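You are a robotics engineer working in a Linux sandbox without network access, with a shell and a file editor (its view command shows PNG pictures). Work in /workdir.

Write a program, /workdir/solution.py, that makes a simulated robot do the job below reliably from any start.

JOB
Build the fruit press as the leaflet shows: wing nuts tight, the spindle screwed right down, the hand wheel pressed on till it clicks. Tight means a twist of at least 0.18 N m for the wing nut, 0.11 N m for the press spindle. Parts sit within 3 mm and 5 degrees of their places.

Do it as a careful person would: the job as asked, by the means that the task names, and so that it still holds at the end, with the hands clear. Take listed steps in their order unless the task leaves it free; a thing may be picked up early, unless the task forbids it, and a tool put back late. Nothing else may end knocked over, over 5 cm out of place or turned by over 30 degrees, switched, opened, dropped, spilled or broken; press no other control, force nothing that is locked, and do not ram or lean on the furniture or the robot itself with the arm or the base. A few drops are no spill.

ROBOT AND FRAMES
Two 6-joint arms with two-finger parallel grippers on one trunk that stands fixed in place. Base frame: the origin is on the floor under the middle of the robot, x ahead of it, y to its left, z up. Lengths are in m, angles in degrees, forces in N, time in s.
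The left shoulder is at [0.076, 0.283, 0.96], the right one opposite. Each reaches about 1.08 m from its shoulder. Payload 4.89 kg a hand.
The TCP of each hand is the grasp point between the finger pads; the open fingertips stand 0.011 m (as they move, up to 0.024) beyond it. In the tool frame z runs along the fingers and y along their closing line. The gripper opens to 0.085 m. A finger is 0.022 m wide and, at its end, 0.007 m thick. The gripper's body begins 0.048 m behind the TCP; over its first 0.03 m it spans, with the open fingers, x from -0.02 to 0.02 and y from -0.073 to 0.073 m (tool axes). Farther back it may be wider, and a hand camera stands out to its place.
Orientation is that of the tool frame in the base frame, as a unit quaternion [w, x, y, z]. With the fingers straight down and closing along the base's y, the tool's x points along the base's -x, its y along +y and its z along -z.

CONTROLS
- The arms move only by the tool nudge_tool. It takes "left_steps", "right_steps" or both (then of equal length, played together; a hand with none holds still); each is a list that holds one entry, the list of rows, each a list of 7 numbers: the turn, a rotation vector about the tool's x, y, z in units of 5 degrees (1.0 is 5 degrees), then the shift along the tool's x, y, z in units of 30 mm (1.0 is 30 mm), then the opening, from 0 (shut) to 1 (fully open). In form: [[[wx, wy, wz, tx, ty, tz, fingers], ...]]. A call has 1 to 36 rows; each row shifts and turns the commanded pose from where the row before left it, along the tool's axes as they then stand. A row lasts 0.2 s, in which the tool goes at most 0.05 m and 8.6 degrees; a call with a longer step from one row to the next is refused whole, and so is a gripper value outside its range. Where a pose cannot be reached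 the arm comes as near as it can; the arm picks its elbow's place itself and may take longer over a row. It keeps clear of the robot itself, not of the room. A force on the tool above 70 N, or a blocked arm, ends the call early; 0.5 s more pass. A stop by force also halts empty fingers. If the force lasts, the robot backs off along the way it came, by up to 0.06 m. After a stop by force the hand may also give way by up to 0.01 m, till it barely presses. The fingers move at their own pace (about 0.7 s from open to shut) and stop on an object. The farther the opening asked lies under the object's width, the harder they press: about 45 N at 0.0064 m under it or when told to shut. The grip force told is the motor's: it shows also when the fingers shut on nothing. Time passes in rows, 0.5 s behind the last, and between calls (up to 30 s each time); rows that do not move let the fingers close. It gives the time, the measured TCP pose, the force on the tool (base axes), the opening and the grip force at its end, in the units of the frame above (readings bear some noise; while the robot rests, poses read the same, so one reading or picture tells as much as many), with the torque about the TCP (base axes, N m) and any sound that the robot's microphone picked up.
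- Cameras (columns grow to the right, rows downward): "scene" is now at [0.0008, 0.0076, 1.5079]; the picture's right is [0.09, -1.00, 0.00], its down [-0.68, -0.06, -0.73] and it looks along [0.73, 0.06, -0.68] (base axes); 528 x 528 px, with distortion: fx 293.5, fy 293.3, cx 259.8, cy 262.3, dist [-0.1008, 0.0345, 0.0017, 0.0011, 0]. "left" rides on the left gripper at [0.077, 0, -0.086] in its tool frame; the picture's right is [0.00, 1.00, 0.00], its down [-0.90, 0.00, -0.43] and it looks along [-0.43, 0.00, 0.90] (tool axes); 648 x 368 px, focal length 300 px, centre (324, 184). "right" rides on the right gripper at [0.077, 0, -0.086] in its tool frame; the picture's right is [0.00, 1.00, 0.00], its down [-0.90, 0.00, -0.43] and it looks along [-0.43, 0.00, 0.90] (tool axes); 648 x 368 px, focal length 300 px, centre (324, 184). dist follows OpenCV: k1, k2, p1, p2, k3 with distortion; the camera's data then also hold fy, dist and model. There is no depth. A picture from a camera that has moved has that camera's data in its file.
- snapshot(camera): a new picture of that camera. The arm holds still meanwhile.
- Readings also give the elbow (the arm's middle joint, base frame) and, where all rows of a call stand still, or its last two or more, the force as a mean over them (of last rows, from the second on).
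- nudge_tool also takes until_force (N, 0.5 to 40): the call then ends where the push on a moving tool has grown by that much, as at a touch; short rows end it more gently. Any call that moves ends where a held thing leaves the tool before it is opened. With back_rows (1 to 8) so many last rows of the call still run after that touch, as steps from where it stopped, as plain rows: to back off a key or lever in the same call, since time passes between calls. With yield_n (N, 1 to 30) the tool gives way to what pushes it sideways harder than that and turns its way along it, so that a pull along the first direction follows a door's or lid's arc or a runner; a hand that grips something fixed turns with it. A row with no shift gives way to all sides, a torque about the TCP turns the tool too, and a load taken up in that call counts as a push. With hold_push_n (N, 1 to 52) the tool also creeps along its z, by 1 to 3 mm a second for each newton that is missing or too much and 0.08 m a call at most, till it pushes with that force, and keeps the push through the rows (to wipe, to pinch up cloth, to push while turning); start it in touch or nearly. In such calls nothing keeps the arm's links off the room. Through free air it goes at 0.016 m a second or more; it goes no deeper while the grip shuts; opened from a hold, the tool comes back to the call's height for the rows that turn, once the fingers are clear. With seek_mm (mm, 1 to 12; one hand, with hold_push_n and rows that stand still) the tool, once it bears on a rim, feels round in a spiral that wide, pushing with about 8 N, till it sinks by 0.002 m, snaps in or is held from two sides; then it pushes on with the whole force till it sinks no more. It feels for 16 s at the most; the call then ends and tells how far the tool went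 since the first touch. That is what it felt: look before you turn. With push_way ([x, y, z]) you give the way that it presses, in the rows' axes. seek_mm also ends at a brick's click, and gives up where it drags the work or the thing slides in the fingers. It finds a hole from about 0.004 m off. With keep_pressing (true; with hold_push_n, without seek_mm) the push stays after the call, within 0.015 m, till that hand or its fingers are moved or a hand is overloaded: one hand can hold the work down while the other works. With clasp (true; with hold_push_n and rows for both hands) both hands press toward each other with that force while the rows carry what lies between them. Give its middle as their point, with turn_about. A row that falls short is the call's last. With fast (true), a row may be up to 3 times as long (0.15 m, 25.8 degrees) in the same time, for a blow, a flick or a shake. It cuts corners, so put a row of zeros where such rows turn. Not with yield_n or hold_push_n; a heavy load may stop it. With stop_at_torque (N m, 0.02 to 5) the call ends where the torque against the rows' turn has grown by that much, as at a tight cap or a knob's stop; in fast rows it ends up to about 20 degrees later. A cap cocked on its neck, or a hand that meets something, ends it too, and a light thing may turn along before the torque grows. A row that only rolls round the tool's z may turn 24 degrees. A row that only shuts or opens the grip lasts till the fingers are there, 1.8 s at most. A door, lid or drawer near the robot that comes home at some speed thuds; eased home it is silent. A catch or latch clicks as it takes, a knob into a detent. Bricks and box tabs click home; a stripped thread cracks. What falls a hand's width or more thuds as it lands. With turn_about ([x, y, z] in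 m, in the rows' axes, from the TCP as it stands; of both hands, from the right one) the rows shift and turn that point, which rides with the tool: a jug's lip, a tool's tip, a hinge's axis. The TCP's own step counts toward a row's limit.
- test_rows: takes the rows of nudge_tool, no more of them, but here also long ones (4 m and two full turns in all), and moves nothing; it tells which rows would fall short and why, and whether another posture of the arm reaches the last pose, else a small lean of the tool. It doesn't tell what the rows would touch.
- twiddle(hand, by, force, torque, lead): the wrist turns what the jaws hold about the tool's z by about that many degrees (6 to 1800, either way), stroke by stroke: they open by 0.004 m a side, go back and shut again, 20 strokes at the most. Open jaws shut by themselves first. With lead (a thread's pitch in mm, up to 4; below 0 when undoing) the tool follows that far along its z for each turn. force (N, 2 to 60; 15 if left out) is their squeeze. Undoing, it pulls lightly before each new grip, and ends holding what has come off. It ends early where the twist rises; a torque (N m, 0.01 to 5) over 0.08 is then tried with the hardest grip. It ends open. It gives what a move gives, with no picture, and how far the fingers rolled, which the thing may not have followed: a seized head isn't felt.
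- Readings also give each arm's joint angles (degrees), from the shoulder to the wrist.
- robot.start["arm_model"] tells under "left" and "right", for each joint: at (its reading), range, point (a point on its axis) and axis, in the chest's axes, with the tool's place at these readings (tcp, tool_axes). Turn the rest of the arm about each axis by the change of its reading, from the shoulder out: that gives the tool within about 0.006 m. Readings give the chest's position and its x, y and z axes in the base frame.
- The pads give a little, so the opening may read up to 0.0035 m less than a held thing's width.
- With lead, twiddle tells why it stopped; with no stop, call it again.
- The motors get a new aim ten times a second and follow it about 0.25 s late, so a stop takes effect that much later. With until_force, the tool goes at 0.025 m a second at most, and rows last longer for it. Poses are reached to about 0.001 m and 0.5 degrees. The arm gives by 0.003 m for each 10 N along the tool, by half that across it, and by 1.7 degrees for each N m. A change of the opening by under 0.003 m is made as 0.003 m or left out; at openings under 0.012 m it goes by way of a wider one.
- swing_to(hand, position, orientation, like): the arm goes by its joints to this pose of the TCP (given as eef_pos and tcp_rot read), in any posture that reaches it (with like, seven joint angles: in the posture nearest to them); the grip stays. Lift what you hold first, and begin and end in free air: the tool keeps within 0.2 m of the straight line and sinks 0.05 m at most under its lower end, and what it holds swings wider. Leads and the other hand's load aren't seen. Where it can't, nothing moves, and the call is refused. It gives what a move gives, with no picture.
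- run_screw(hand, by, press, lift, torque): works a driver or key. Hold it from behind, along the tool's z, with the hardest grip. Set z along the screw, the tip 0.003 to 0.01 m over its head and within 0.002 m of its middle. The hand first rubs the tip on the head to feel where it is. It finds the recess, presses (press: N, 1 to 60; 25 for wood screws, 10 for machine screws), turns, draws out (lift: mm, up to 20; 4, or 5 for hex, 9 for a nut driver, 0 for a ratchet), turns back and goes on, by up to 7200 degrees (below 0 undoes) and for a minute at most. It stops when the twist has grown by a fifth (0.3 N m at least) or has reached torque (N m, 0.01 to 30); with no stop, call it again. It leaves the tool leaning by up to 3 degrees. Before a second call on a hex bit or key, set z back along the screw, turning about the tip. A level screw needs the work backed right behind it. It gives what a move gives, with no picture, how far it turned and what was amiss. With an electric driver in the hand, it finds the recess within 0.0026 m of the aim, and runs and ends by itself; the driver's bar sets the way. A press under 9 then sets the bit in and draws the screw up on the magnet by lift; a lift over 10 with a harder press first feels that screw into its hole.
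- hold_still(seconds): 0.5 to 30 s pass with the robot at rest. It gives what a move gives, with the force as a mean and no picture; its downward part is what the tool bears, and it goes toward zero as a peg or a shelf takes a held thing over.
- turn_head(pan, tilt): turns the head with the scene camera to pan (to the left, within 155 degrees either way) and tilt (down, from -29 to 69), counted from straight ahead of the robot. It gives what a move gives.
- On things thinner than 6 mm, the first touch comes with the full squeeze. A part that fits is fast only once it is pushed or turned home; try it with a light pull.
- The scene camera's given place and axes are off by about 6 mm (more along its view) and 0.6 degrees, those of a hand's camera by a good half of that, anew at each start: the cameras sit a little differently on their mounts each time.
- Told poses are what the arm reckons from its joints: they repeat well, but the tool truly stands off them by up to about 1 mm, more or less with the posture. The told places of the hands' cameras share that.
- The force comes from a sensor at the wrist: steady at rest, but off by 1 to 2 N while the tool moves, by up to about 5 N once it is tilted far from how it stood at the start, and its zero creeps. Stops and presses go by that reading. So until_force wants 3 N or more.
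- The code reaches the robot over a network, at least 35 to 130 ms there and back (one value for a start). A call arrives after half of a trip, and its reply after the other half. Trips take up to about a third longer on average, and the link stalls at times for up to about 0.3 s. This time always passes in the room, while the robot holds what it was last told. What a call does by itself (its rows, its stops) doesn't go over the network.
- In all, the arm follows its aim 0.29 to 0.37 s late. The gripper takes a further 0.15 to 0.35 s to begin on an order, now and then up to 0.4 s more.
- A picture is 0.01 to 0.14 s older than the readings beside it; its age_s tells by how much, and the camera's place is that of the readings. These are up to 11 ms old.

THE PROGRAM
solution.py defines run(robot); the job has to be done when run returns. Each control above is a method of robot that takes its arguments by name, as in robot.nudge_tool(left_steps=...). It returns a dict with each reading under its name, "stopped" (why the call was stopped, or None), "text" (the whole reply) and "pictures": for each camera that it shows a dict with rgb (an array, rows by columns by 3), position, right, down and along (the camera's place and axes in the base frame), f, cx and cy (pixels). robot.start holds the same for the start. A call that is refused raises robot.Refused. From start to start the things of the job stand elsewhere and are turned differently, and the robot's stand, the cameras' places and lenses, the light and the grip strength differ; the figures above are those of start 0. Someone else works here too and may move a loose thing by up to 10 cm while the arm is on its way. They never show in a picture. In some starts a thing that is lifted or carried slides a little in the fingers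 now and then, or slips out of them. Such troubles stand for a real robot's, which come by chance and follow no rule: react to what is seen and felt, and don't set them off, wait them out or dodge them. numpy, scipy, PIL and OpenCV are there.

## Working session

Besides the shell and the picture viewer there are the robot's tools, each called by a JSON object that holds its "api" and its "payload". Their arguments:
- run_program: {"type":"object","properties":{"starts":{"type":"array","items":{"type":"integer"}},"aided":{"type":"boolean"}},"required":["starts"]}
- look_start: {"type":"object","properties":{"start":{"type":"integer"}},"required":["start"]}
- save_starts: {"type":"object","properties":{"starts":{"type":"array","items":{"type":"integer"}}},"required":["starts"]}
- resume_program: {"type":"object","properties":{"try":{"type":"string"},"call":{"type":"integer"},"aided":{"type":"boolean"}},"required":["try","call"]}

Start 0 reads:
time: 0.0
left_eef_pos: [0.5999, 0.3471, 1.0768]
left_tcp_rot: [0.0, 0.0, 1.0, 0.0]
left_contact_force: [0.0, 0.0, 0.0]
left_wrist_torque: [0.0, 0.0, 0.0]
left_width: 0.0853
left_gripper_force: 0.1
left_joint angles: [-6.6, 5.6, 0.0, 93.8, 99.4, 90.0, -6.6]
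left_elbow: [0.1021, 0.418, 1.3829]
right_eef_pos: [0.5774, -0.1777, 1.1008]
right_tcp_rot: [-0.001, 0.0, 1.0, 0.0]
right_contact_force: [0.0, 0.0, 0.0]
right_wrist_torque: [0.0, 0.0, 0.0]
right_width: 0.0853
right_gripper_force: 0.0
right_joint angles: [11.5, 8.9, 0.0, 86.5, 95.4, 90.0, 11.5]
right_elbow: [0.1231, -0.3999, 1.38]
chest position: [-0.0, 0.0001, 0.9601]
chest axes: [[1.0, 0.0, 0.0], [0.0, 1.0, 0.0], [0.0, 0.0, 1.0]]
head pan, tilt: [5.0, 43.0]
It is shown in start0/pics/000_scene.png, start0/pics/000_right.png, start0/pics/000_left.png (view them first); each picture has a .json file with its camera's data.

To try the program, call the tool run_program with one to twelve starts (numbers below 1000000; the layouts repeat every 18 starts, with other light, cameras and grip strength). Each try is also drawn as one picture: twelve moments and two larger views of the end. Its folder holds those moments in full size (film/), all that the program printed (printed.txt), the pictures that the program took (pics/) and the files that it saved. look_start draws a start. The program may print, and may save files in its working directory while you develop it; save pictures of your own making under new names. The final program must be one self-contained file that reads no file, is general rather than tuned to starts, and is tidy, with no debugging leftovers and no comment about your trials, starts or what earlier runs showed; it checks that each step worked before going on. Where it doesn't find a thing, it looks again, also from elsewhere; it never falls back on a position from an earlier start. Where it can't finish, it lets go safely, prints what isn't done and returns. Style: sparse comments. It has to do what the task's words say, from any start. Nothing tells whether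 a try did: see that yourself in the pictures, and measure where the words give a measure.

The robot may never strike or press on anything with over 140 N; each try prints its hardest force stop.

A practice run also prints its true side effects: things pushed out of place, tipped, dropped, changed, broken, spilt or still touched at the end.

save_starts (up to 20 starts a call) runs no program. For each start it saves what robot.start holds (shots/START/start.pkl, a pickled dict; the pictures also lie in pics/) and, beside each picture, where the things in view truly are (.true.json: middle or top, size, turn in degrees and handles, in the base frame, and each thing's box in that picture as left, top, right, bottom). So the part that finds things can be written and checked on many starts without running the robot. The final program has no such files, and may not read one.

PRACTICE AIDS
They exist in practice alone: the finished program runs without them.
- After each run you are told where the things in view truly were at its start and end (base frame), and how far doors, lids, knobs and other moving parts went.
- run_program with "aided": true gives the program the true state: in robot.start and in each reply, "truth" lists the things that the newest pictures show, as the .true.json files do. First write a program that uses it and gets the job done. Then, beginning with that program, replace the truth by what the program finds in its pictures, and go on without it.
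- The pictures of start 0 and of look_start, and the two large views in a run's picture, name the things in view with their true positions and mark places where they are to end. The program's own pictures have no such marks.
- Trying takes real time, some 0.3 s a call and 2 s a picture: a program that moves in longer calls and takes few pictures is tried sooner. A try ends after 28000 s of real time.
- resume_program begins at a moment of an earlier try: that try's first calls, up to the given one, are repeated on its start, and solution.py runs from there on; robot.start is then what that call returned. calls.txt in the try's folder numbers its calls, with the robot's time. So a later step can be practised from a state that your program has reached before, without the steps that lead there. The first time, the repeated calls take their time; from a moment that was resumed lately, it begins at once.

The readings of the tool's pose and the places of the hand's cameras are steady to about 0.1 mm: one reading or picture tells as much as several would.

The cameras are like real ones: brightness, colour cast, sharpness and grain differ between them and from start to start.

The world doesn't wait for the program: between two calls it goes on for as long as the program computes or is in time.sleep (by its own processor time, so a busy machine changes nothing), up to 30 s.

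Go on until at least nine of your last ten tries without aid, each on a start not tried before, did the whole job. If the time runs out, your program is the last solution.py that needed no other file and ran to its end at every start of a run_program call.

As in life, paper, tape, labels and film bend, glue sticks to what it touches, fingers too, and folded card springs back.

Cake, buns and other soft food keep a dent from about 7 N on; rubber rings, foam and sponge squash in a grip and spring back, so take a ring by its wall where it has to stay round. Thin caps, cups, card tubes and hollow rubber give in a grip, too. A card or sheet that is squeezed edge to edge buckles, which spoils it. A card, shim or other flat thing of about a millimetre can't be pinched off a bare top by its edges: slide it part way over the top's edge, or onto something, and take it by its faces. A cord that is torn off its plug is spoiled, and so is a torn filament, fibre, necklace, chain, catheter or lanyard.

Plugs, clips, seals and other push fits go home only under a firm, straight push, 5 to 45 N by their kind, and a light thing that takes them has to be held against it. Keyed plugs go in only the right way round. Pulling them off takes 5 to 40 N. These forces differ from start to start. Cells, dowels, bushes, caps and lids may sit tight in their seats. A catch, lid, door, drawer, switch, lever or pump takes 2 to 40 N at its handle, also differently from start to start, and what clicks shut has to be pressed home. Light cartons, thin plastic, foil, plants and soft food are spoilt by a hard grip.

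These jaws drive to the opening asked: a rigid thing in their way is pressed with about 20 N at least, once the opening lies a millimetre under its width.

```bash
cd /workdir; ls -laR . | head -50; cat start0/pics/*.json; nproc; free -g; python3 -V
```

```text
.:
total 16
drwxr-xr-x  4 agent agent 4096 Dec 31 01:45 .
drwxr-xr-x 22 root  root  4096 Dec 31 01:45 ..
drwxr-xr-x  2 agent agent 4096 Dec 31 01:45 pics
drwxr-xr-x  3 agent agent 4096 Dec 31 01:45 start0

./pics:
total 8
drwxr-xr-x 2 agent agent 4096 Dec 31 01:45 .
drwxr-xr-x 4 agent agent 4096 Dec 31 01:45 ..

./start0:
total 12
drwxr-xr-x 3 agent agent 4096 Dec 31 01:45 .
drwxr-xr-x 4 agent agent 4096 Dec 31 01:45 ..
drwxr-xr-x 2 agent agent 4096 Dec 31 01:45 pics

./start0/pics:
total 1116
drwxr-xr-x 2 agent agent   4096 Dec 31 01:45 .
drwxr-xr-x 3 agent agent   4096 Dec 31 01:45 ..
-rw-r--r-- 1 agent agent    196 Jan  1  1970 000_left.json
-rw-r--r-- 1 agent agent 340966 Jan  1  1970 000_left.png
-rw-r--r-- 1 agent agent    198 Jan  1  1970 000_right.json
-rw-r--r-- 1 agent agent 359027 Jan  1  1970 000_right.png
-rw-r--r-- 1 agent agent    275 Jan  1  1970 000_scene.json
-rw-r--r-- 1 agent agent 414655 Jan  1  1970 000_scene.png
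{"position": [0.5225, 0.3478, 1.1628], "right": [-0.0005, 1.0, -0.0012], "down": [0.9031, 0.001, 0.4295], "along": [0.4295, -0.0009, -0.9031], "f": 299.9, "cx": 324.0, "cy": 184.0, "age_s": 0.025}{"position": [0.5009, -0.1772, 1.1874], "right": [-0.0001, 1.0, -0.0008], "down": [0.9034, 0.0004, 0.4288], "along": [0.4288, -0.0007, -0.9034], "f": 299.9, "cx": 324.0, "cy": 184.0, "age_s": 0.039}{"position": [0.0008, 0.0076, 1.5079], "right": [0.0876, -0.9962, 0.0], "down": [-0.6794, -0.0597, -0.7313], "along": [0.7285, 0.064, -0.6821], "f": 293.5, "cx": 259.8, "cy": 262.3, "fy": 293.3, "dist": [-0.1008, 0.0345, 0.0017, 0.0011, 0], "model": "radial", "age_s": 0.044}2
               total        used        free      shared  buff/cache   available
Mem:               3           0           3           0           0           3
Swap:              0           0           0
Python 3.13.15
```

View /workdir/start0/pics/000_scene.png

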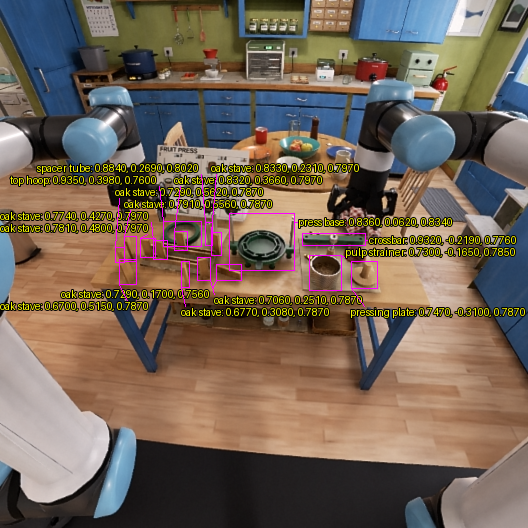

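View /workdir/start0/pics/000_right.png

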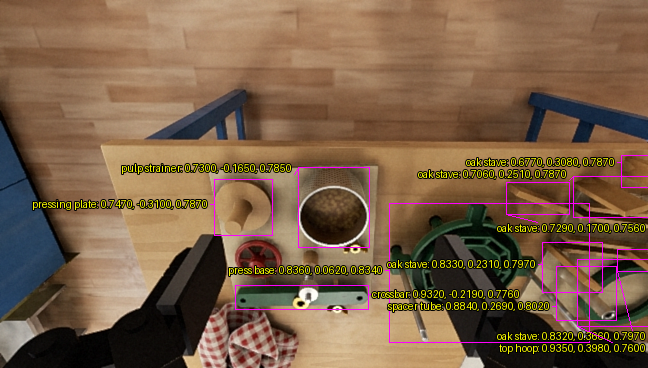

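View /workdir/start0/pics/000_left.png

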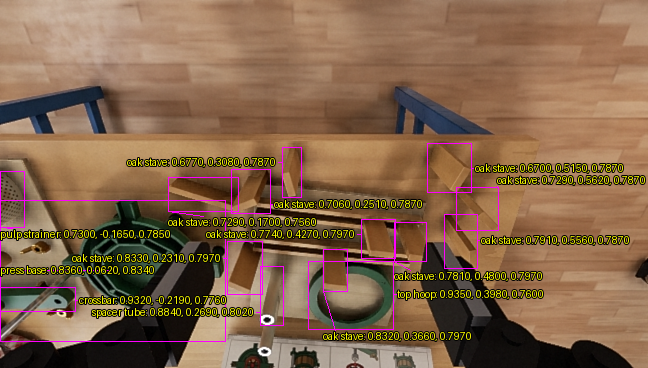

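{"api": "save_starts", "payload": {"starts": [0,1,2,3,4,5,6,7,8,9,10,11,12,13,14,15,16,17]}}

```text
shots/0: start.pkl, pics/000_scene.true.json, pics/000_right.true.json, pics/000_left.true.json
shots/1: start.pkl, pics/000_scene.true.json, pics/000_right.true.json, pics/000_left.true.json
shots/2: start.pkl, pics/000_scene.true.json, pics/000_right.true.json, pics/000_left.true.json
shots/3: start.pkl, pics/000_scene.true.json, pics/000_right.true.json, pics/000_left.true.json
shots/4: start.pkl, pics/000_scene.true.json, pics/000_right.true.json, pics/000_left.true.json
shots/5: start.pkl, pics/000_scene.true.json, pics/000_right.true.json, pics/000_left.true.json
shots/6: start.pkl, pics/000_scene.true.json, pics/000_right.true.json, pics/000_left.true.json
shots/7: start.pkl, pics/000_scene.true.json, pics/000_right.true.json, pics/000_left.true.json
shots/8: start.pkl, pics/000_scene.true.json, pics/000_right.true.json, pics/000_left.true.json
shots/9: start.pkl, pics/000_scene.true.json, pics/000_right.true.json, pics/000_left.true.json
shots/10: start.pkl, pics/000_scene.true.json, pics/000_right.true.json, pics/000_left.true.json
shots/11: start.pkl, pics/000_scene.true.json, pics/000_right.true.json, pics/000_left.true.json
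shots/12: start.pkl, pics/000_scene.true.json, pics/000_right.true.json, pics/000_left.true.json
shots/13: start.pkl, pics/000_scene.true.json, pics/000_right.true.json, pics/000_left.true.json
shots/14: start.pkl, pics/000_scene.true.json, pics/000_right.true.json, pics/000_left.true.json
shots/15: start.pkl, pics/000_scene.true.json, pics/000_right.true.json, pics/000_left.true.json
shots/16: start.pkl, pics/000_scene.true.json, pics/000_right.true.json, pics/000_left.true.json
shots/17: start.pkl, pics/000_scene.true.json, pics/000_right.true.json, pics/000_left.true.json
```

```bash
cd /workdir; ls -R shots/0; cat shots/0/pics/000_scene.true.json; echo; cat shots/0/pics/000_right.true.json; echo; python3 -c "
import pickle
d=pickle.load(open('shots/0/start.pkl','rb'))
for k,v in d.items():
    if k=='pictures':
        for c,p in v.items(): print(c,{a:(b if a!='rgb' else b.shape) for a,b in p.items()})
    else: print(k,':',v)
"; pip list 2>/dev/null
```

```text
shots/0:
pics
start.pkl

shots/0/pics:
000_left.json
000_left.png
000_left.true.json
000_right.json
000_right.png
000_right.true.json
000_scene.json
000_scene.png
000_scene.true.json
{"time_s": 0.0, "things": [{"name": "press base", "centre": [0.836, 0.062, 0.834], "size": [0.248, 0.211, 0.187], "yaw": -91.0, "tilt": 0, "foot_top_z": [0.74, 0.927], "box": [229, 213, 294, 270]}, {"name": "oak stave", "centre": [0.781, 0.48, 0.797], "size": [0.033, 0.01, 0.095], "yaw": -97.0, "tilt": 0, "foot_top_z": [0.75, 0.845], "box": [140, 238, 155, 257]}, {"name": "oak stave", "centre": [0.774, 0.427, 0.797], "size": [0.033, 0.01, 0.095], "yaw": -97.0, "tilt": 0, "foot_top_z": [0.75, 0.845], "box": [153, 240, 167, 259]}, {"name": "oak stave", "centre": [0.791, 0.556, 0.787], "size": [0.033, 0.01, 0.095], "yaw": -167.0,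 "tilt": 0, "foot_top_z": [0.74, 0.835], "box": [124, 236, 136, 261]}, {"name": "oak stave", "centre": [0.729, 0.17, 0.756], "size": [0.033, 0.01, 0.095], "yaw": -110.0, "tilt": 90, "foot_top_z": [0.74, 0.773], "box": [216, 264, 241, 280]}, {"name": "oak stave", "centre": [0.706, 0.251, 0.787], "size": [0.033, 0.01, 0.095], "yaw": -67.0, "tilt": 0, "foot_top_z": [0.74, 0.835], "box": [197, 257, 210, 280]}, {"name": "oak stave", "centre": [0.67, 0.515, 0.787], "size": [0.033, 0.01, 0.095], "yaw": 159.0, "tilt": 0, "foot_top_z": [0.74, 0.835], "box": [119, 259, 136, 284]}, {"name": "oak stave", "centre": [0.729, 0.562, 0.787], "size": [0.033, 0.01, 0.095], "yaw": 48.0, "tilt": 0, "foot_top_z": [0.74, 0.835], "box": [115, 247, 124, 262]}, {"name": "oak stave", "centre": [0.832, 0.366, 0.797], "size": [0.033, 0.01, 0.095], "yaw": -97.0, "tilt": 0, "foot_top_z": [0.75, 0.845], "box": [174, 231, 187, 250]}, {"name": "oak stave", "centre": [0.677, 0.308, 0.787], "size": [0.033, 0.01, 0.095], "yaw": 12.0, "tilt": 0, "foot_top_z": [0.74, 0.835], "box": [181, 261, 189, 287]}, {"name": "oak stave", "centre": [0.833, 0.231, 0.797], "size": [0.033, 0.01, 0.095], "yaw": -121.0, "tilt": 0, "foot_top_z": [0.75, 0.845], "box": [211, 232, 221, 255]}, {"name": "pulp strainer", "centre": [0.73, -0.165, 0.785], "size": [0.102, 0.102, 0.07], "yaw": 54.0, "tilt": 0, "foot_top_z": [0.75, 0.82], "box": [309, 255, 341, 290]}, {"name": "top hoop", "centre": [0.935, 0.398, 0.76], "size": [0.152, 0.152, 0.02], "yaw": -97.0, "tilt": 0, "foot_top_z": [0.75, 0.77], "box": [163, 221, 201, 246]}, {"name": "pressing plate", "centre": [0.747, -0.31, 0.787], "size": [0.092, 0.092, 0.074], "yaw": -175.0, "tilt": 0, "foot_top_z": [0.75, 0.824], "box": [351, 261, 377, 288]}, {"name": "crossbar", "centre": [0.932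, -0.219, 0.776], "size": [0.248, 0.032, 0.028], "yaw": -88.0, "tilt": 0, "foot_top_z": [0.762, 0.79], "box": [302, 233, 365, 245]}, {"name": "spacer tube", "centre": [0.884, 0.269, 0.802], "size": [0.02, 0.02, 0.105], "yaw": -97.0, "tilt": 0, "foot_top_z": [0.75, 0.855], "box": [205, 222, 212, 245]}]}
{"time_s": 0.0, "things": [{"name": "press base", "centre": [0.836, 0.062, 0.834], "size": [0.248, 0.211, 0.187], "yaw": -91.0, "tilt": 0, "foot_top_z": [0.74, 0.927], "box": [389, 203, 589, 342]}, {"name": "oak stave", "centre": [0.781, 0.48, 0.797], "size": [0.033, 0.01, 0.095], "yaw": -97.0, "tilt": 0, "foot_top_z": [0.75, 0.845]}, {"name": "oak stave", "centre": [0.774, 0.427, 0.797], "size": [0.033, 0.01, 0.095], "yaw": -97.0, "tilt": 0, "foot_top_z": [0.75, 0.845]}, {"name": "oak stave", "centre": [0.791, 0.556, 0.787], "size": [0.033, 0.01, 0.095], "yaw": -167.0, "tilt": 0, "foot_top_z": [0.74, 0.835]}, {"name": "oak stave", "centre": [0.729, 0.17, 0.756], "size": [0.033, 0.01, 0.095], "yaw": -110.0, "tilt": 90, "foot_top_z": [0.74, 0.773], "box": [506, 182, 569, 214]}, {"name": "oak stave", "centre": [0.706, 0.251, 0.787], "size": [0.033, 0.01, 0.095], "yaw": -67.0, "tilt": 0, "foot_top_z": [0.74, 0.835], "box": [573, 176, 648, 217]}, {"name": "oak stave", "centre": [0.67, 0.515, 0.787], "size": [0.033, 0.01, 0.095], "yaw": 159.0, "tilt": 0, "foot_top_z": [0.74, 0.835]}, {"name": "oak stave", "centre": [0.729, 0.562, 0.787], "size": [0.033, 0.01, 0.095], "yaw": 48.0, "tilt": 0, "foot_top_z": [0.74, 0.835]}, {"name": "oak stave", "centre": [0.832, 0.366, 0.797], "size": [0.033, 0.01, 0.095], "yaw": -97.0, "tilt": 0, "foot_top_z": [0.75, 0.845], "box": [617, 249, 648, 271]}, {"name": "oak stave", "centre": [0.677, 0.308, 0.787], "size": [0.033, 0.01, 0.095], "yaw": 12.0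, "tilt": 0, "foot_top_z": [0.74, 0.835], "box": [621, 155, 648, 187]}, {"name": "oak stave", "centre": [0.833, 0.231, 0.797], "size": [0.033, 0.01, 0.095], "yaw": -121.0, "tilt": 0, "foot_top_z": [0.75, 0.845], "box": [542, 242, 602, 292]}, {"name": "pulp strainer", "centre": [0.73, -0.165, 0.785], "size": [0.102, 0.102, 0.07], "yaw": 54.0, "tilt": 0, "foot_top_z": [0.75, 0.82], "box": [298, 167, 369, 247]}, {"name": "top hoop", "centre": [0.935, 0.398, 0.76], "size": [0.152, 0.152, 0.02], "yaw": -97.0, "tilt": 0, "foot_top_z": [0.75, 0.77], "box": [577, 259, 648, 326]}, {"name": "pressing plate", "centre": [0.747, -0.31, 0.787], "size": [0.092, 0.092, 0.074], "yaw": -175.0, "tilt": 0, "foot_top_z": [0.75, 0.824], "box": [214, 179, 272, 235]}, {"name": "crossbar", "centre": [0.932, -0.219, 0.776], "size": [0.248, 0.032, 0.028], "yaw": -88.0, "tilt": 0, "foot_top_z": [0.762, 0.79], "box": [235, 285, 368, 309]}, {"name": "spacer tube", "centre": [0.884, 0.269, 0.802], "size": [0.02, 0.02, 0.105], "yaw": -97.0, "tilt": 0, "foot_top_z": [0.75, 0.855], "box": [556, 266, 616, 320]}]}
stopped : None
text : time: 0.0
left_eef_pos: [0.5999, 0.3471, 1.0768]
left_tcp_rot: [0.0, 0.0, 1.0, 0.0]
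left_contact_force: [0.0, 0.0, 0.0]
left_wrist_torque: [0.0, 0.0, 0.0]
left_width: 0.0853
left_gripper_force: 0.1
left_joint angles: [-6.6, 5.6, 0.0, 93.8, 99.4, 90.0, -6.6]
left_elbow: [0.1021, 0.418, 1.3829]
right_eef_pos: [0.5774, -0.1777, 1.1008]
right_tcp_rot: [-0.001, 0.0, 1.0, 0.0]
right_contact_force: [0.0, 0.0, 0.0]
right_wrist_torque: [0.0, 0.0, 0.0]
right_width: 0.0853
right_gripper_force: 0.0
right_joint angles: [11.5, 8.9, 0.0, 86.5, 95.4, 90.0, 11.5]
right_elbow: [0.1231, -0.3999, 1.38]
chest position: [-0.0, 0.0001, 0.9601]
chest axes: [[1.0, 0.0, 0.0], [0.0, 1.0, 0.0], [0.0, 0.0, 1.0]]
head pan, tilt: [5.0, 43.0]
time : 0.0
left_eef_pos : [0.5999, 0.3471, 1.0768]
left_tcp_rot : [0.0, 0.0, 1.0, 0.0]
left_contact_force : [0.0, 0.0, 0.0]
left_wrist_torque : [0.0, 0.0, 0.0]
left_width : 0.0853
left_gripper_force : 0.1
left_joint angles : [-6.6, 5.6, 0.0, 93.8, 99.4, 90.0, -6.6]
left_elbow : [0.1021, 0.418, 1.3829]
right_eef_pos : [0.5774, -0.1777, 1.1008]
right_tcp_rot : [-0.001, 0.0, 1.0, 0.0]
right_contact_force : [0.0, 0.0, 0.0]
right_wrist_torque : [0.0, 0.0, 0.0]
right_width : 0.0853
right_gripper_force : 0.0
right_joint angles : [11.5, 8.9, 0.0, 86.5, 95.4, 90.0, 11.5]
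right_elbow : [0.1231, -0.3999, 1.38]
chest position : [-0.0, 0.0001, 0.9601]
chest axes : [[1.0, 0.0, 0.0], [0.0, 1.0, 0.0], [0.0, 0.0, 1.0]]
head pan, tilt : [5.0, 43.0]
scene {'position': array([8.0000e-04, 7.6000e-03, 1.5079e+00]), 'right': array([ 0.0876, -0.9962,  0.    ]), 'down': array([-0.6794, -0.0597, -0.7313]), 'along': array([ 0.7285,  0.064 , -0.6821]), 'f': 293.5, 'cx': 259.8, 'cy': 262.3, 'fy': 293.3, 'dist': array([-0.1008,  0.0345,  0.0017,  0.0011,  0.    ]), 'model': 'radial', 'age_s': 0.044, 'rgb': (528, 528, 3)}
right {'position': array([ 0.5009, -0.1772,  1.1874]), 'right': array([-1.e-04,  1.e+00, -8.e-04]), 'down': array([9.034e-01, 4.000e-04, 4.288e-01]), 'along': array([ 4.288e-01, -7.000e-04, -9.034e-01]), 'f': 299.9, 'cx': 324.0, 'cy': 184.0, 'age_s': 0.039, 'rgb': (368, 648, 3)}
left {'position': array([0.5225, 0.3478, 1.1628]), 'right': array([-5.0e-04,  1.0e+00, -1.2e-03]), 'down': array([0.9031, 0.001 , 0.4295]), 'along': array([ 4.295e-01, -9.000e-04, -9.031e-01]), 'f': 299.9, 'cx': 324.0, 'cy': 184.0, 'age_s': 0.025, 'rgb': (368, 648, 3)}
arm_model : {'left': {'at': [-6.57, 5.57, 0.0, 93.84, 99.42, 89.98, -6.56], 'range': [[-170.0, 170.0], [-95.0, 112.0], [0.0, 0.0], [2.0, 164.0], [-66.0, 273.0], [-170.0, 170.0], [-175.0, 175.0]], 'point': [[0.06, 0.42, 0.0], [0.0758, 0.2829, 0.0], [0.0758, 0.2829, 0.0], [0.1018, 0.4178, 0.423], [0.486, 0.462, 0.3589], [0.5005, 0.3358, 0.3589], [0.5999, 0.3473, 0.2589]], 'axis': [[0.0, 0.0, -1.0], [-0.1144, 0.9934, 0.0], [0.0, 0.0, 0.0], [-0.1144, 0.9934, 0.0], [0.1144, -0.9934, 0.0], [0.9934, 0.1144, 0.0002], [-0.0002, 0.0003, 1.0]], 'slides': [False, False, False, False, False, False, False], 'tcp': [0.5999, 0.3472, 0.1169], 'tool_axes': [[-1.0, -0.0002, -0.0002], [-0.0002, 1.0, -0.0003], [0.0002, -0.0003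, -1.0]]}, 'right': {'at': [11.53, 8.88, 0.0, 86.53, 95.36, 89.98, 11.52], 'range': [[-170.0, 170.0], [-95.0, 112.0], [0.0, 0.0], [2.0, 164.0], [-66.0, 273.0], [-170.0, 170.0], [-175.0, 175.0]], 'point': [[0.06, -0.42, 0.0], [0.0324, -0.2848, 0.0], [0.0324, -0.2848, 0.0], [0.1229, -0.4, 0.4199], [0.5053, -0.3221, 0.3829], [0.4799, -0.1976, 0.3829], [0.5778, -0.1776, 0.2828]], 'axis': [[0.0, 0.0, 1.0], [-0.1998, 0.9798, 0.0], [0.0, 0.0, 0.0], [-0.1998, 0.9798, 0.0], [0.1998, -0.9798, 0.0], [-0.9798, -0.1998, 0.0009], [-0.0009, 0.0001, -1.0]], 'slides': [False, False, False, False, False, False, False], 'tcp': [0.5777, -0.1776, 0.1408], 'tool_axes': [[-1.0, -0.0001, 0.0009], [-0.0001, 1.0, 0.0001], [-0.0009, 0.0001, -1.0]]}}
```

View /workdir/shots/0/pics/000_scene.png

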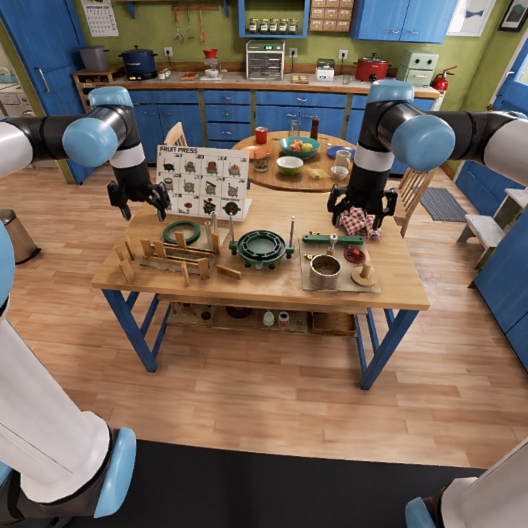

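```bash
cd /workdir; mkdir -p tmp; cat > tmp/mont.py <<'E'
import pickle, json, numpy as np, cv2
ims=[]
for s in range(18):
    d=pickle.load(open(f'shots/{s}/start.pkl','rb'))
    im=d['pictures']['scene']['rgb'][120:340,70:460]
    im=cv2.resize(im,None,fx=1.6,fy=1.6,interpolation=cv2.INTER_CUBIC)
    cv2.putText(im,str(s),(5,25),0,0.9,(255,255,0),2)
    ims.append(im)
for k in range(2):
    rows=[np.hstack(ims[k*9+i*3:k*9+i*3+3]) for i in range(3)]
    cv2.imwrite(f'tmp/m{k}.png',np.vstack(rows)[...,::-1])
E
python3 tmp/mont.py
python3 - <<'E'
import json,pickle
for s in range(18):
    d=pickle.load(open(f'/workdir/shots/{s}/start.pkl','rb'))
    print('---',s,d['left_eef_pos'],d['right_eef_pos'],d['head pan, tilt'],d['chest position'])
    seen={}
    for c in ['scene','left','right']:
        for t in json.load(open(f'/workdir/shots/{s}/pics/000_{c}.true.json'))['things']:
            seen[(t['name'],tuple(t['centre']))]=t
    for k,t in sorted(seen.items()):
        if s<4: print('  ',t['name'],t['centre'],t['size'],t['yaw'],t['tilt'],t['foot_top_z'], {a:b for a,b in t.items() if a not in('name','centre','size','yaw','tilt','foot_top_z','box')})
    if s>=4:
        from collections import Counter
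        print(Counter(k[0] for k in seen), [ (t['centre'],t['yaw']) for k,t in seen.items() if k[0]=='press base'], 'lying',sum(1 for k,t in seen.items() if k[0]=='oak stave' and t['tilt']>5))
E
```

```text
--- 0 [0.5999, 0.3471, 1.0768] [0.5774, -0.1777, 1.1008] [5.0, 43.0] [-0.0, 0.0001, 0.9601]
   crossbar [0.932, -0.219, 0.776] [0.248, 0.032, 0.028] -88.0 0 [0.762, 0.79] {}
   oak stave [0.67, 0.515, 0.787] [0.033, 0.01, 0.095] 159.0 0 [0.74, 0.835] {}
   oak stave [0.677, 0.308, 0.787] [0.033, 0.01, 0.095] 12.0 0 [0.74, 0.835] {}
   oak stave [0.706, 0.251, 0.787] [0.033, 0.01, 0.095] -67.0 0 [0.74, 0.835] {}
   oak stave [0.729, 0.17, 0.756] [0.033, 0.01, 0.095] -110.0 90 [0.74, 0.773] {}
   oak stave [0.729, 0.562, 0.787] [0.033, 0.01, 0.095] 48.0 0 [0.74, 0.835] {}
   oak stave [0.774, 0.427, 0.797] [0.033, 0.01, 0.095] -97.0 0 [0.75, 0.845] {}
   oak stave [0.781, 0.48, 0.797] [0.033, 0.01, 0.095] -97.0 0 [0.75, 0.845] {}
   oak stave [0.791, 0.556, 0.787] [0.033, 0.01, 0.095] -167.0 0 [0.74, 0.835] {}
   oak stave [0.832, 0.366, 0.797] [0.033, 0.01, 0.095] -97.0 0 [0.75, 0.845] {}
   oak stave [0.833, 0.231, 0.797] [0.033, 0.01, 0.095] -121.0 0 [0.75, 0.845] {}
   press base [0.836, 0.062, 0.834] [0.248, 0.211, 0.187] -91.0 0 [0.74, 0.927] {}
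   pressing plate [0.747, -0.31, 0.787] [0.092, 0.092, 0.074] -175.0 0 [0.75, 0.824] {}
   pulp strainer [0.73, -0.165, 0.785] [0.102, 0.102, 0.07] 54.0 0 [0.75, 0.82] {}
   spacer tube [0.884, 0.269, 0.802] [0.02, 0.02, 0.105] -97.0 0 [0.75, 0.855] {}
   top hoop [0.935, 0.398, 0.76] [0.152, 0.152, 0.02] -97.0 0 [0.75, 0.77] {}
--- 1 [0.5203, 0.4189, 1.1036] [0.5602, 0.0005, 1.0647] [7.8, 47.7] [0.0, -0.0001, 0.9601]
   crossbar [0.892, -0.104, 0.776] [0.248, 0.032, 0.028] -88.0 0 [0.762, 0.79] {}
   oak stave [0.615, 0.526, 0.745] [0.033, 0.01, 0.095] -64.0 90 [0.74, 0.75] {}
   oak stave [0.618, 0.331, 0.787] [0.033, 0.01, 0.095] 32.0 0 [0.74, 0.835] {}
   oak stave [0.619, 0.255, 0.787] [0.033, 0.01, 0.095] 159.0 0 [0.74, 0.835] {}
   oak stave [0.659, 0.436, 0.787] [0.033, 0.01, 0.095] -138.0 0 [0.74, 0.835] {}
   oak stave [0.689, 0.324, 0.745] [0.033, 0.01, 0.095] 9.0 90 [0.74, 0.75] {}
   oak stave [0.713, 0.566, 0.797] [0.033, 0.01, 0.095] -91.0 0 [0.75, 0.845] {}
   oak stave [0.714, 0.619, 0.797] [0.033, 0.01, 0.095] -91.0 0 [0.75, 0.845] {}
   oak stave [0.745, 0.535, 0.797] [0.033, 0.01, 0.095] -59.0 0 [0.75, 0.845] {}
   oak stave [0.777, 0.512, 0.797] [0.033, 0.01, 0.095] -91.0 0 [0.75, 0.845] {}
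   oak stave [0.839, 0.696, 0.787] [0.033, 0.01, 0.095] -16.0 0 [0.74, 0.835] {}
   press base [0.76, 0.22, 0.834] [0.248, 0.211, 0.187] -90.0 0 [0.74, 0.927] {}
   pressing plate [0.683, -0.263, 0.785] [0.092, 0.092, 0.074] 15.0 11 [0.738, 0.831] {}
   pulp strainer [0.705, -0.041, 0.785] [0.102, 0.102, 0.07] -88.0 0 [0.75, 0.82] {}
   spacer tube [0.841, 0.421, 0.802] [0.02, 0.02, 0.105] -91.0 0 [0.75, 0.855] {}
   top hoop [0.876, 0.555, 0.76] [0.152, 0.152, 0.02] -91.0 0 [0.75, 0.77] {}
--- 2 [0.5046, 0.4259, 1.1009] [0.5562, -0.0686, 1.0582] [1.3, 37.3] [0.0, -0.0002, 0.9598]
   crossbar [0.937, -0.183, 0.776] [0.248, 0.032, 0.028] -95.0 0 [0.762, 0.79] {}
   oak stave [0.672, 0.165, 0.787] [0.033, 0.01, 0.095] 79.0 0 [0.74, 0.835] {}
   oak stave [0.733, 0.395, 0.797] [0.033, 0.01, 0.095] -111.0 0 [0.75, 0.845] {}
   oak stave [0.755, 0.582, 0.797] [0.033, 0.01, 0.095] -88.0 0 [0.75, 0.845] {}
   oak stave [0.757, 0.529, 0.797] [0.033, 0.01, 0.095] -88.0 0 [0.75, 0.845] {}
   oak stave [0.769, 0.666, 0.787] [0.033, 0.01, 0.095] 114.0 0 [0.74, 0.835] {}
   oak stave [0.792, 0.514, 0.797] [0.033, 0.01, 0.095] -93.0 0 [0.75, 0.845] {}
   oak stave [0.802, 0.355, 0.797] [0.033, 0.01, 0.095] 56.0 0 [0.75, 0.845] {}
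   oak stave [0.824, 0.479, 0.797] [0.033, 0.01, 0.095] -88.0 0 [0.75, 0.845] {}
   oak stave [0.827, 0.63, 0.787] [0.033, 0.01, 0.095] -19.0 0 [0.74, 0.835] {}
   oak stave [0.984, 0.284, 0.745] [0.033, 0.01, 0.095] 17.0 90 [0.74, 0.75] {}
   press base [0.825, 0.16, 0.834] [0.248, 0.211, 0.187] -88.0 0 [0.74, 0.927] {}
   pressing plate [0.706, -0.334, 0.782] [0.092, 0.092, 0.074] 77.0 8 [0.739, 0.826] {}
   pulp strainer [0.759, -0.096, 0.785] [0.102, 0.102, 0.07] -95.0 0 [0.75, 0.82] {}
   spacer tube [0.893, 0.392, 0.802] [0.02, 0.02, 0.105] -88.0 0 [0.75, 0.855] {}
   top hoop [0.92, 0.528, 0.76] [0.152, 0.152, 0.02] -88.0 0 [0.75, 0.77] {}
--- 3 [0.5176, 0.3126, 1.0695] [0.5533, -0.0889, 1.0781] [6.4, 42.3] [0.0001, 0.0001, 0.9599]
   crossbar [0.892, -0.185, 0.776] [0.248, 0.032, 0.028] -87.0 0 [0.762, 0.79] {}
   oak stave [0.617, 0.361, 0.787] [0.033, 0.01, 0.095] -99.0 0 [0.74, 0.835] {}
   oak stave [0.619, 0.14, 0.787] [0.033, 0.01, 0.095] 78.0 0 [0.74, 0.835] {}
   oak stave [0.648, 0.532, 0.787] [0.033, 0.01, 0.095] -91.0 0 [0.74, 0.835] {}
   oak stave [0.686, 0.237, 0.745] [0.033, 0.01, 0.095] 157.0 90 [0.74, 0.75] {}
   oak stave [0.687, 0.604, 0.787] [0.033, 0.01, 0.095] -125.0 0 [0.74, 0.835] {}
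   oak stave [0.708, 0.478, 0.797] [0.033, 0.01, 0.095] -91.0 0 [0.75, 0.845] {}
   oak stave [0.709, 0.531, 0.797] [0.033, 0.01, 0.095] -91.0 0 [0.75, 0.845] {}
   oak stave [0.757, 0.592, 0.787] [0.033, 0.01, 0.095] 131.0 0 [0.74, 0.835] {}
   oak stave [0.772, 0.424, 0.797] [0.033, 0.01, 0.095] -91.0 0 [0.75, 0.845] {}
   oak stave [0.94, 0.293, 0.797] [0.033, 0.01, 0.095] 150.0 0 [0.75, 0.845] {}
   press base [0.777, 0.107, 0.834] [0.248, 0.211, 0.187] -93.0 0 [0.74, 0.927] {}
   pressing plate [0.702, -0.361, 0.783] [0.092, 0.092, 0.074] -17.0 8 [0.738, 0.828] {}
   pulp strainer [0.659, -0.118, 0.785] [0.102, 0.102, 0.07] 5.0 0 [0.75, 0.82] {}
   spacer tube [0.835, 0.333, 0.802] [0.02, 0.02, 0.105] -91.0 0 [0.75, 0.855] {}
   top hoop [0.871, 0.467, 0.76] [0.152, 0.152, 0.02] -91.0 0 [0.75, 0.77] {}
--- 4 [0.4703, 0.4292, 1.0225] [0.5602, 0.0306, 1.0229] [16.5, 37.6] [0.0001, -0.0, 0.9599]
Counter({'oak stave': 8, 'spacer tube': 2, 'press base': 1, 'pulp strainer': 1, 'top hoop': 1, 'pressing plate': 1, 'crossbar': 1, 'wing nut': 1}) [([0.75, 0.203, 0.834], -93.0)] lying 1
--- 5 [0.479, 0.3867, 1.0563] [0.5438, -0.1326, 1.0946] [1.3, 46.4] [0.0, -0.0001, 0.9599]
Counter({'oak stave': 10, 'press base': 1, 'pulp strainer': 1, 'top hoop': 1, 'pressing plate': 1, 'crossbar': 1, 'spacer tube': 1}) [([0.812, 0.076, 0.834], -90.0)] lying 1
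--- 6 [0.5762, 0.3723, 1.0696] [0.5589, -0.0397, 1.0622] [8.9, 38.5] [0.0002, 0.0001, 0.9601]
Counter({'oak stave': 10, 'press base': 1, 'pulp strainer': 1, 'top hoop': 1, 'pressing plate': 1, 'crossbar': 1, 'spacer tube': 1}) [([0.828, 0.112, 0.834], -89.0)] lying 0
--- 7 [0.5795, 0.3713, 1.1028] [0.5449, -0.1305, 1.0748] [1.7, 32.1] [-0.0, 0.0001, 0.9601]
Counter({'oak stave': 10, 'press base': 1, 'pulp strainer': 1, 'top hoop': 1, 'pressing plate': 1, 'crossbar': 1, 'spacer tube': 1}) [([0.803, 0.122, 0.834], -90.0)] lying 1
--- 8 [0.5871, 0.4103, 1.1171] [0.5526, -0.0929, 1.1187] [8.1, 33.4] [-0.0001, 0.0001, 0.96]
Counter({'oak stave': 10, 'press base': 1, 'pulp strainer': 1, 'top hoop': 1, 'pressing plate': 1, 'crossbar': 1, 'spacer tube': 1}) [([0.81, 0.17, 0.834], -90.0)] lying 0
--- 9 [0.563, 0.3535, 1.0633] [0.5585, -0.0502, 1.0416] [9.8, 41.9] [-0.0002, 0.0, 0.9598]
Counter({'oak stave': 10, 'press base': 1, 'pulp strainer': 1, 'top hoop': 1, 'pressing plate': 1, 'crossbar': 1, 'spacer tube': 1}) [([0.829, 0.114, 0.834], -92.0)] lying 0
--- 10 [0.6395, 0.4351, 1.0467] [0.56, -0.0301, 1.0382] [11.8, 50.7] [-0.0001, -0.0001, 0.9598]
Counter({'oak stave': 10, 'press base': 1, 'pulp strainer': 1, 'top hoop': 1, 'pressing plate': 1, 'crossbar': 1, 'spacer tube': 1}) [([0.824, 0.181, 0.834], -92.0)] lying 1
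--- 11 [0.5595, 0.4927, 1.0881] [0.5581, -0.0483, 1.0182] [7.6, 47.4] [-0.0, -0.0002, 0.9599]
Counter({'oak stave': 10, 'press base': 1, 'pulp strainer': 1, 'top hoop': 1, 'pressing plate': 1, 'crossbar': 1, 'spacer tube': 1}) [([0.76, 0.12, 0.834], -90.0)] lying 0
--- 12 [0.563, 0.3813, 1.0762] [0.5595, -0.0314, 1.0253] [5.4, 33.7] [0.0001, 0.0002, 0.9601]
Counter({'oak stave': 10, 'press base': 1, 'pulp strainer': 1, 'top hoop': 1, 'pressing plate': 1, 'crossbar': 1, 'spacer tube': 1}) [([0.771, 0.128, 0.834], -87.0)] lying 0
--- 13 [0.551, 0.3176, 1.113] [0.5569, -0.0599, 1.0935] [3.8, 37.8] [-0.0001, 0.0001, 0.9598]
Counter({'oak stave': 10, 'press base': 1, 'pulp strainer': 1, 'top hoop': 1, 'pressing plate': 1, 'crossbar': 1, 'spacer tube': 1}) [([0.821, 0.086, 0.834], -85.0)] lying 0
--- 14 [0.5819, 0.4193, 1.0585] [0.5547, -0.0799, 1.0891] [10.7, 50.4] [-0.0, -0.0001, 0.96]
Counter({'oak stave': 10, 'press base': 1, 'pulp strainer': 1, 'top hoop': 1, 'pressing plate': 1, 'crossbar': 1, 'spacer tube': 1}) [([0.81, 0.17, 0.834], -90.0)] lying 2
--- 15 [0.4813, 0.4331, 1.0872] [0.5563, -0.0696, 1.0262] [5.6, 50.4] [0.0001, 0.0, 0.9602]
Counter({'oak stave': 10, 'press base': 1, 'pulp strainer': 1, 'top hoop': 1, 'pressing plate': 1, 'crossbar': 1, 'spacer tube': 1}) [([0.808, 0.114, 0.834], -77.0)] lying 0
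--- 16 [0.5091, 0.4284, 1.0474] [0.56, -0.0108, 1.0826] [10.7, 43.2] [-0.0001, 0.0, 0.96]
Counter({'oak stave': 10, 'press base': 1, 'pulp strainer': 1, 'top hoop': 1, 'pressing plate': 1, 'crossbar': 1, 'spacer tube': 1}) [([0.774, 0.177, 0.834], -90.0)] lying 1
--- 17 [0.6195, 0.4255, 1.0865] [0.5432, -0.1378, 1.1005] [8.5, 43.3] [0.0, 0.0001, 0.9599]
Counter({'oak stave': 10, 'press base': 1, 'pulp strainer': 1, 'top hoop': 1, 'pressing plate': 1, 'crossbar': 1, 'spacer tube': 1}) [([0.759, 0.063, 0.834], -93.0)] lying 1
```

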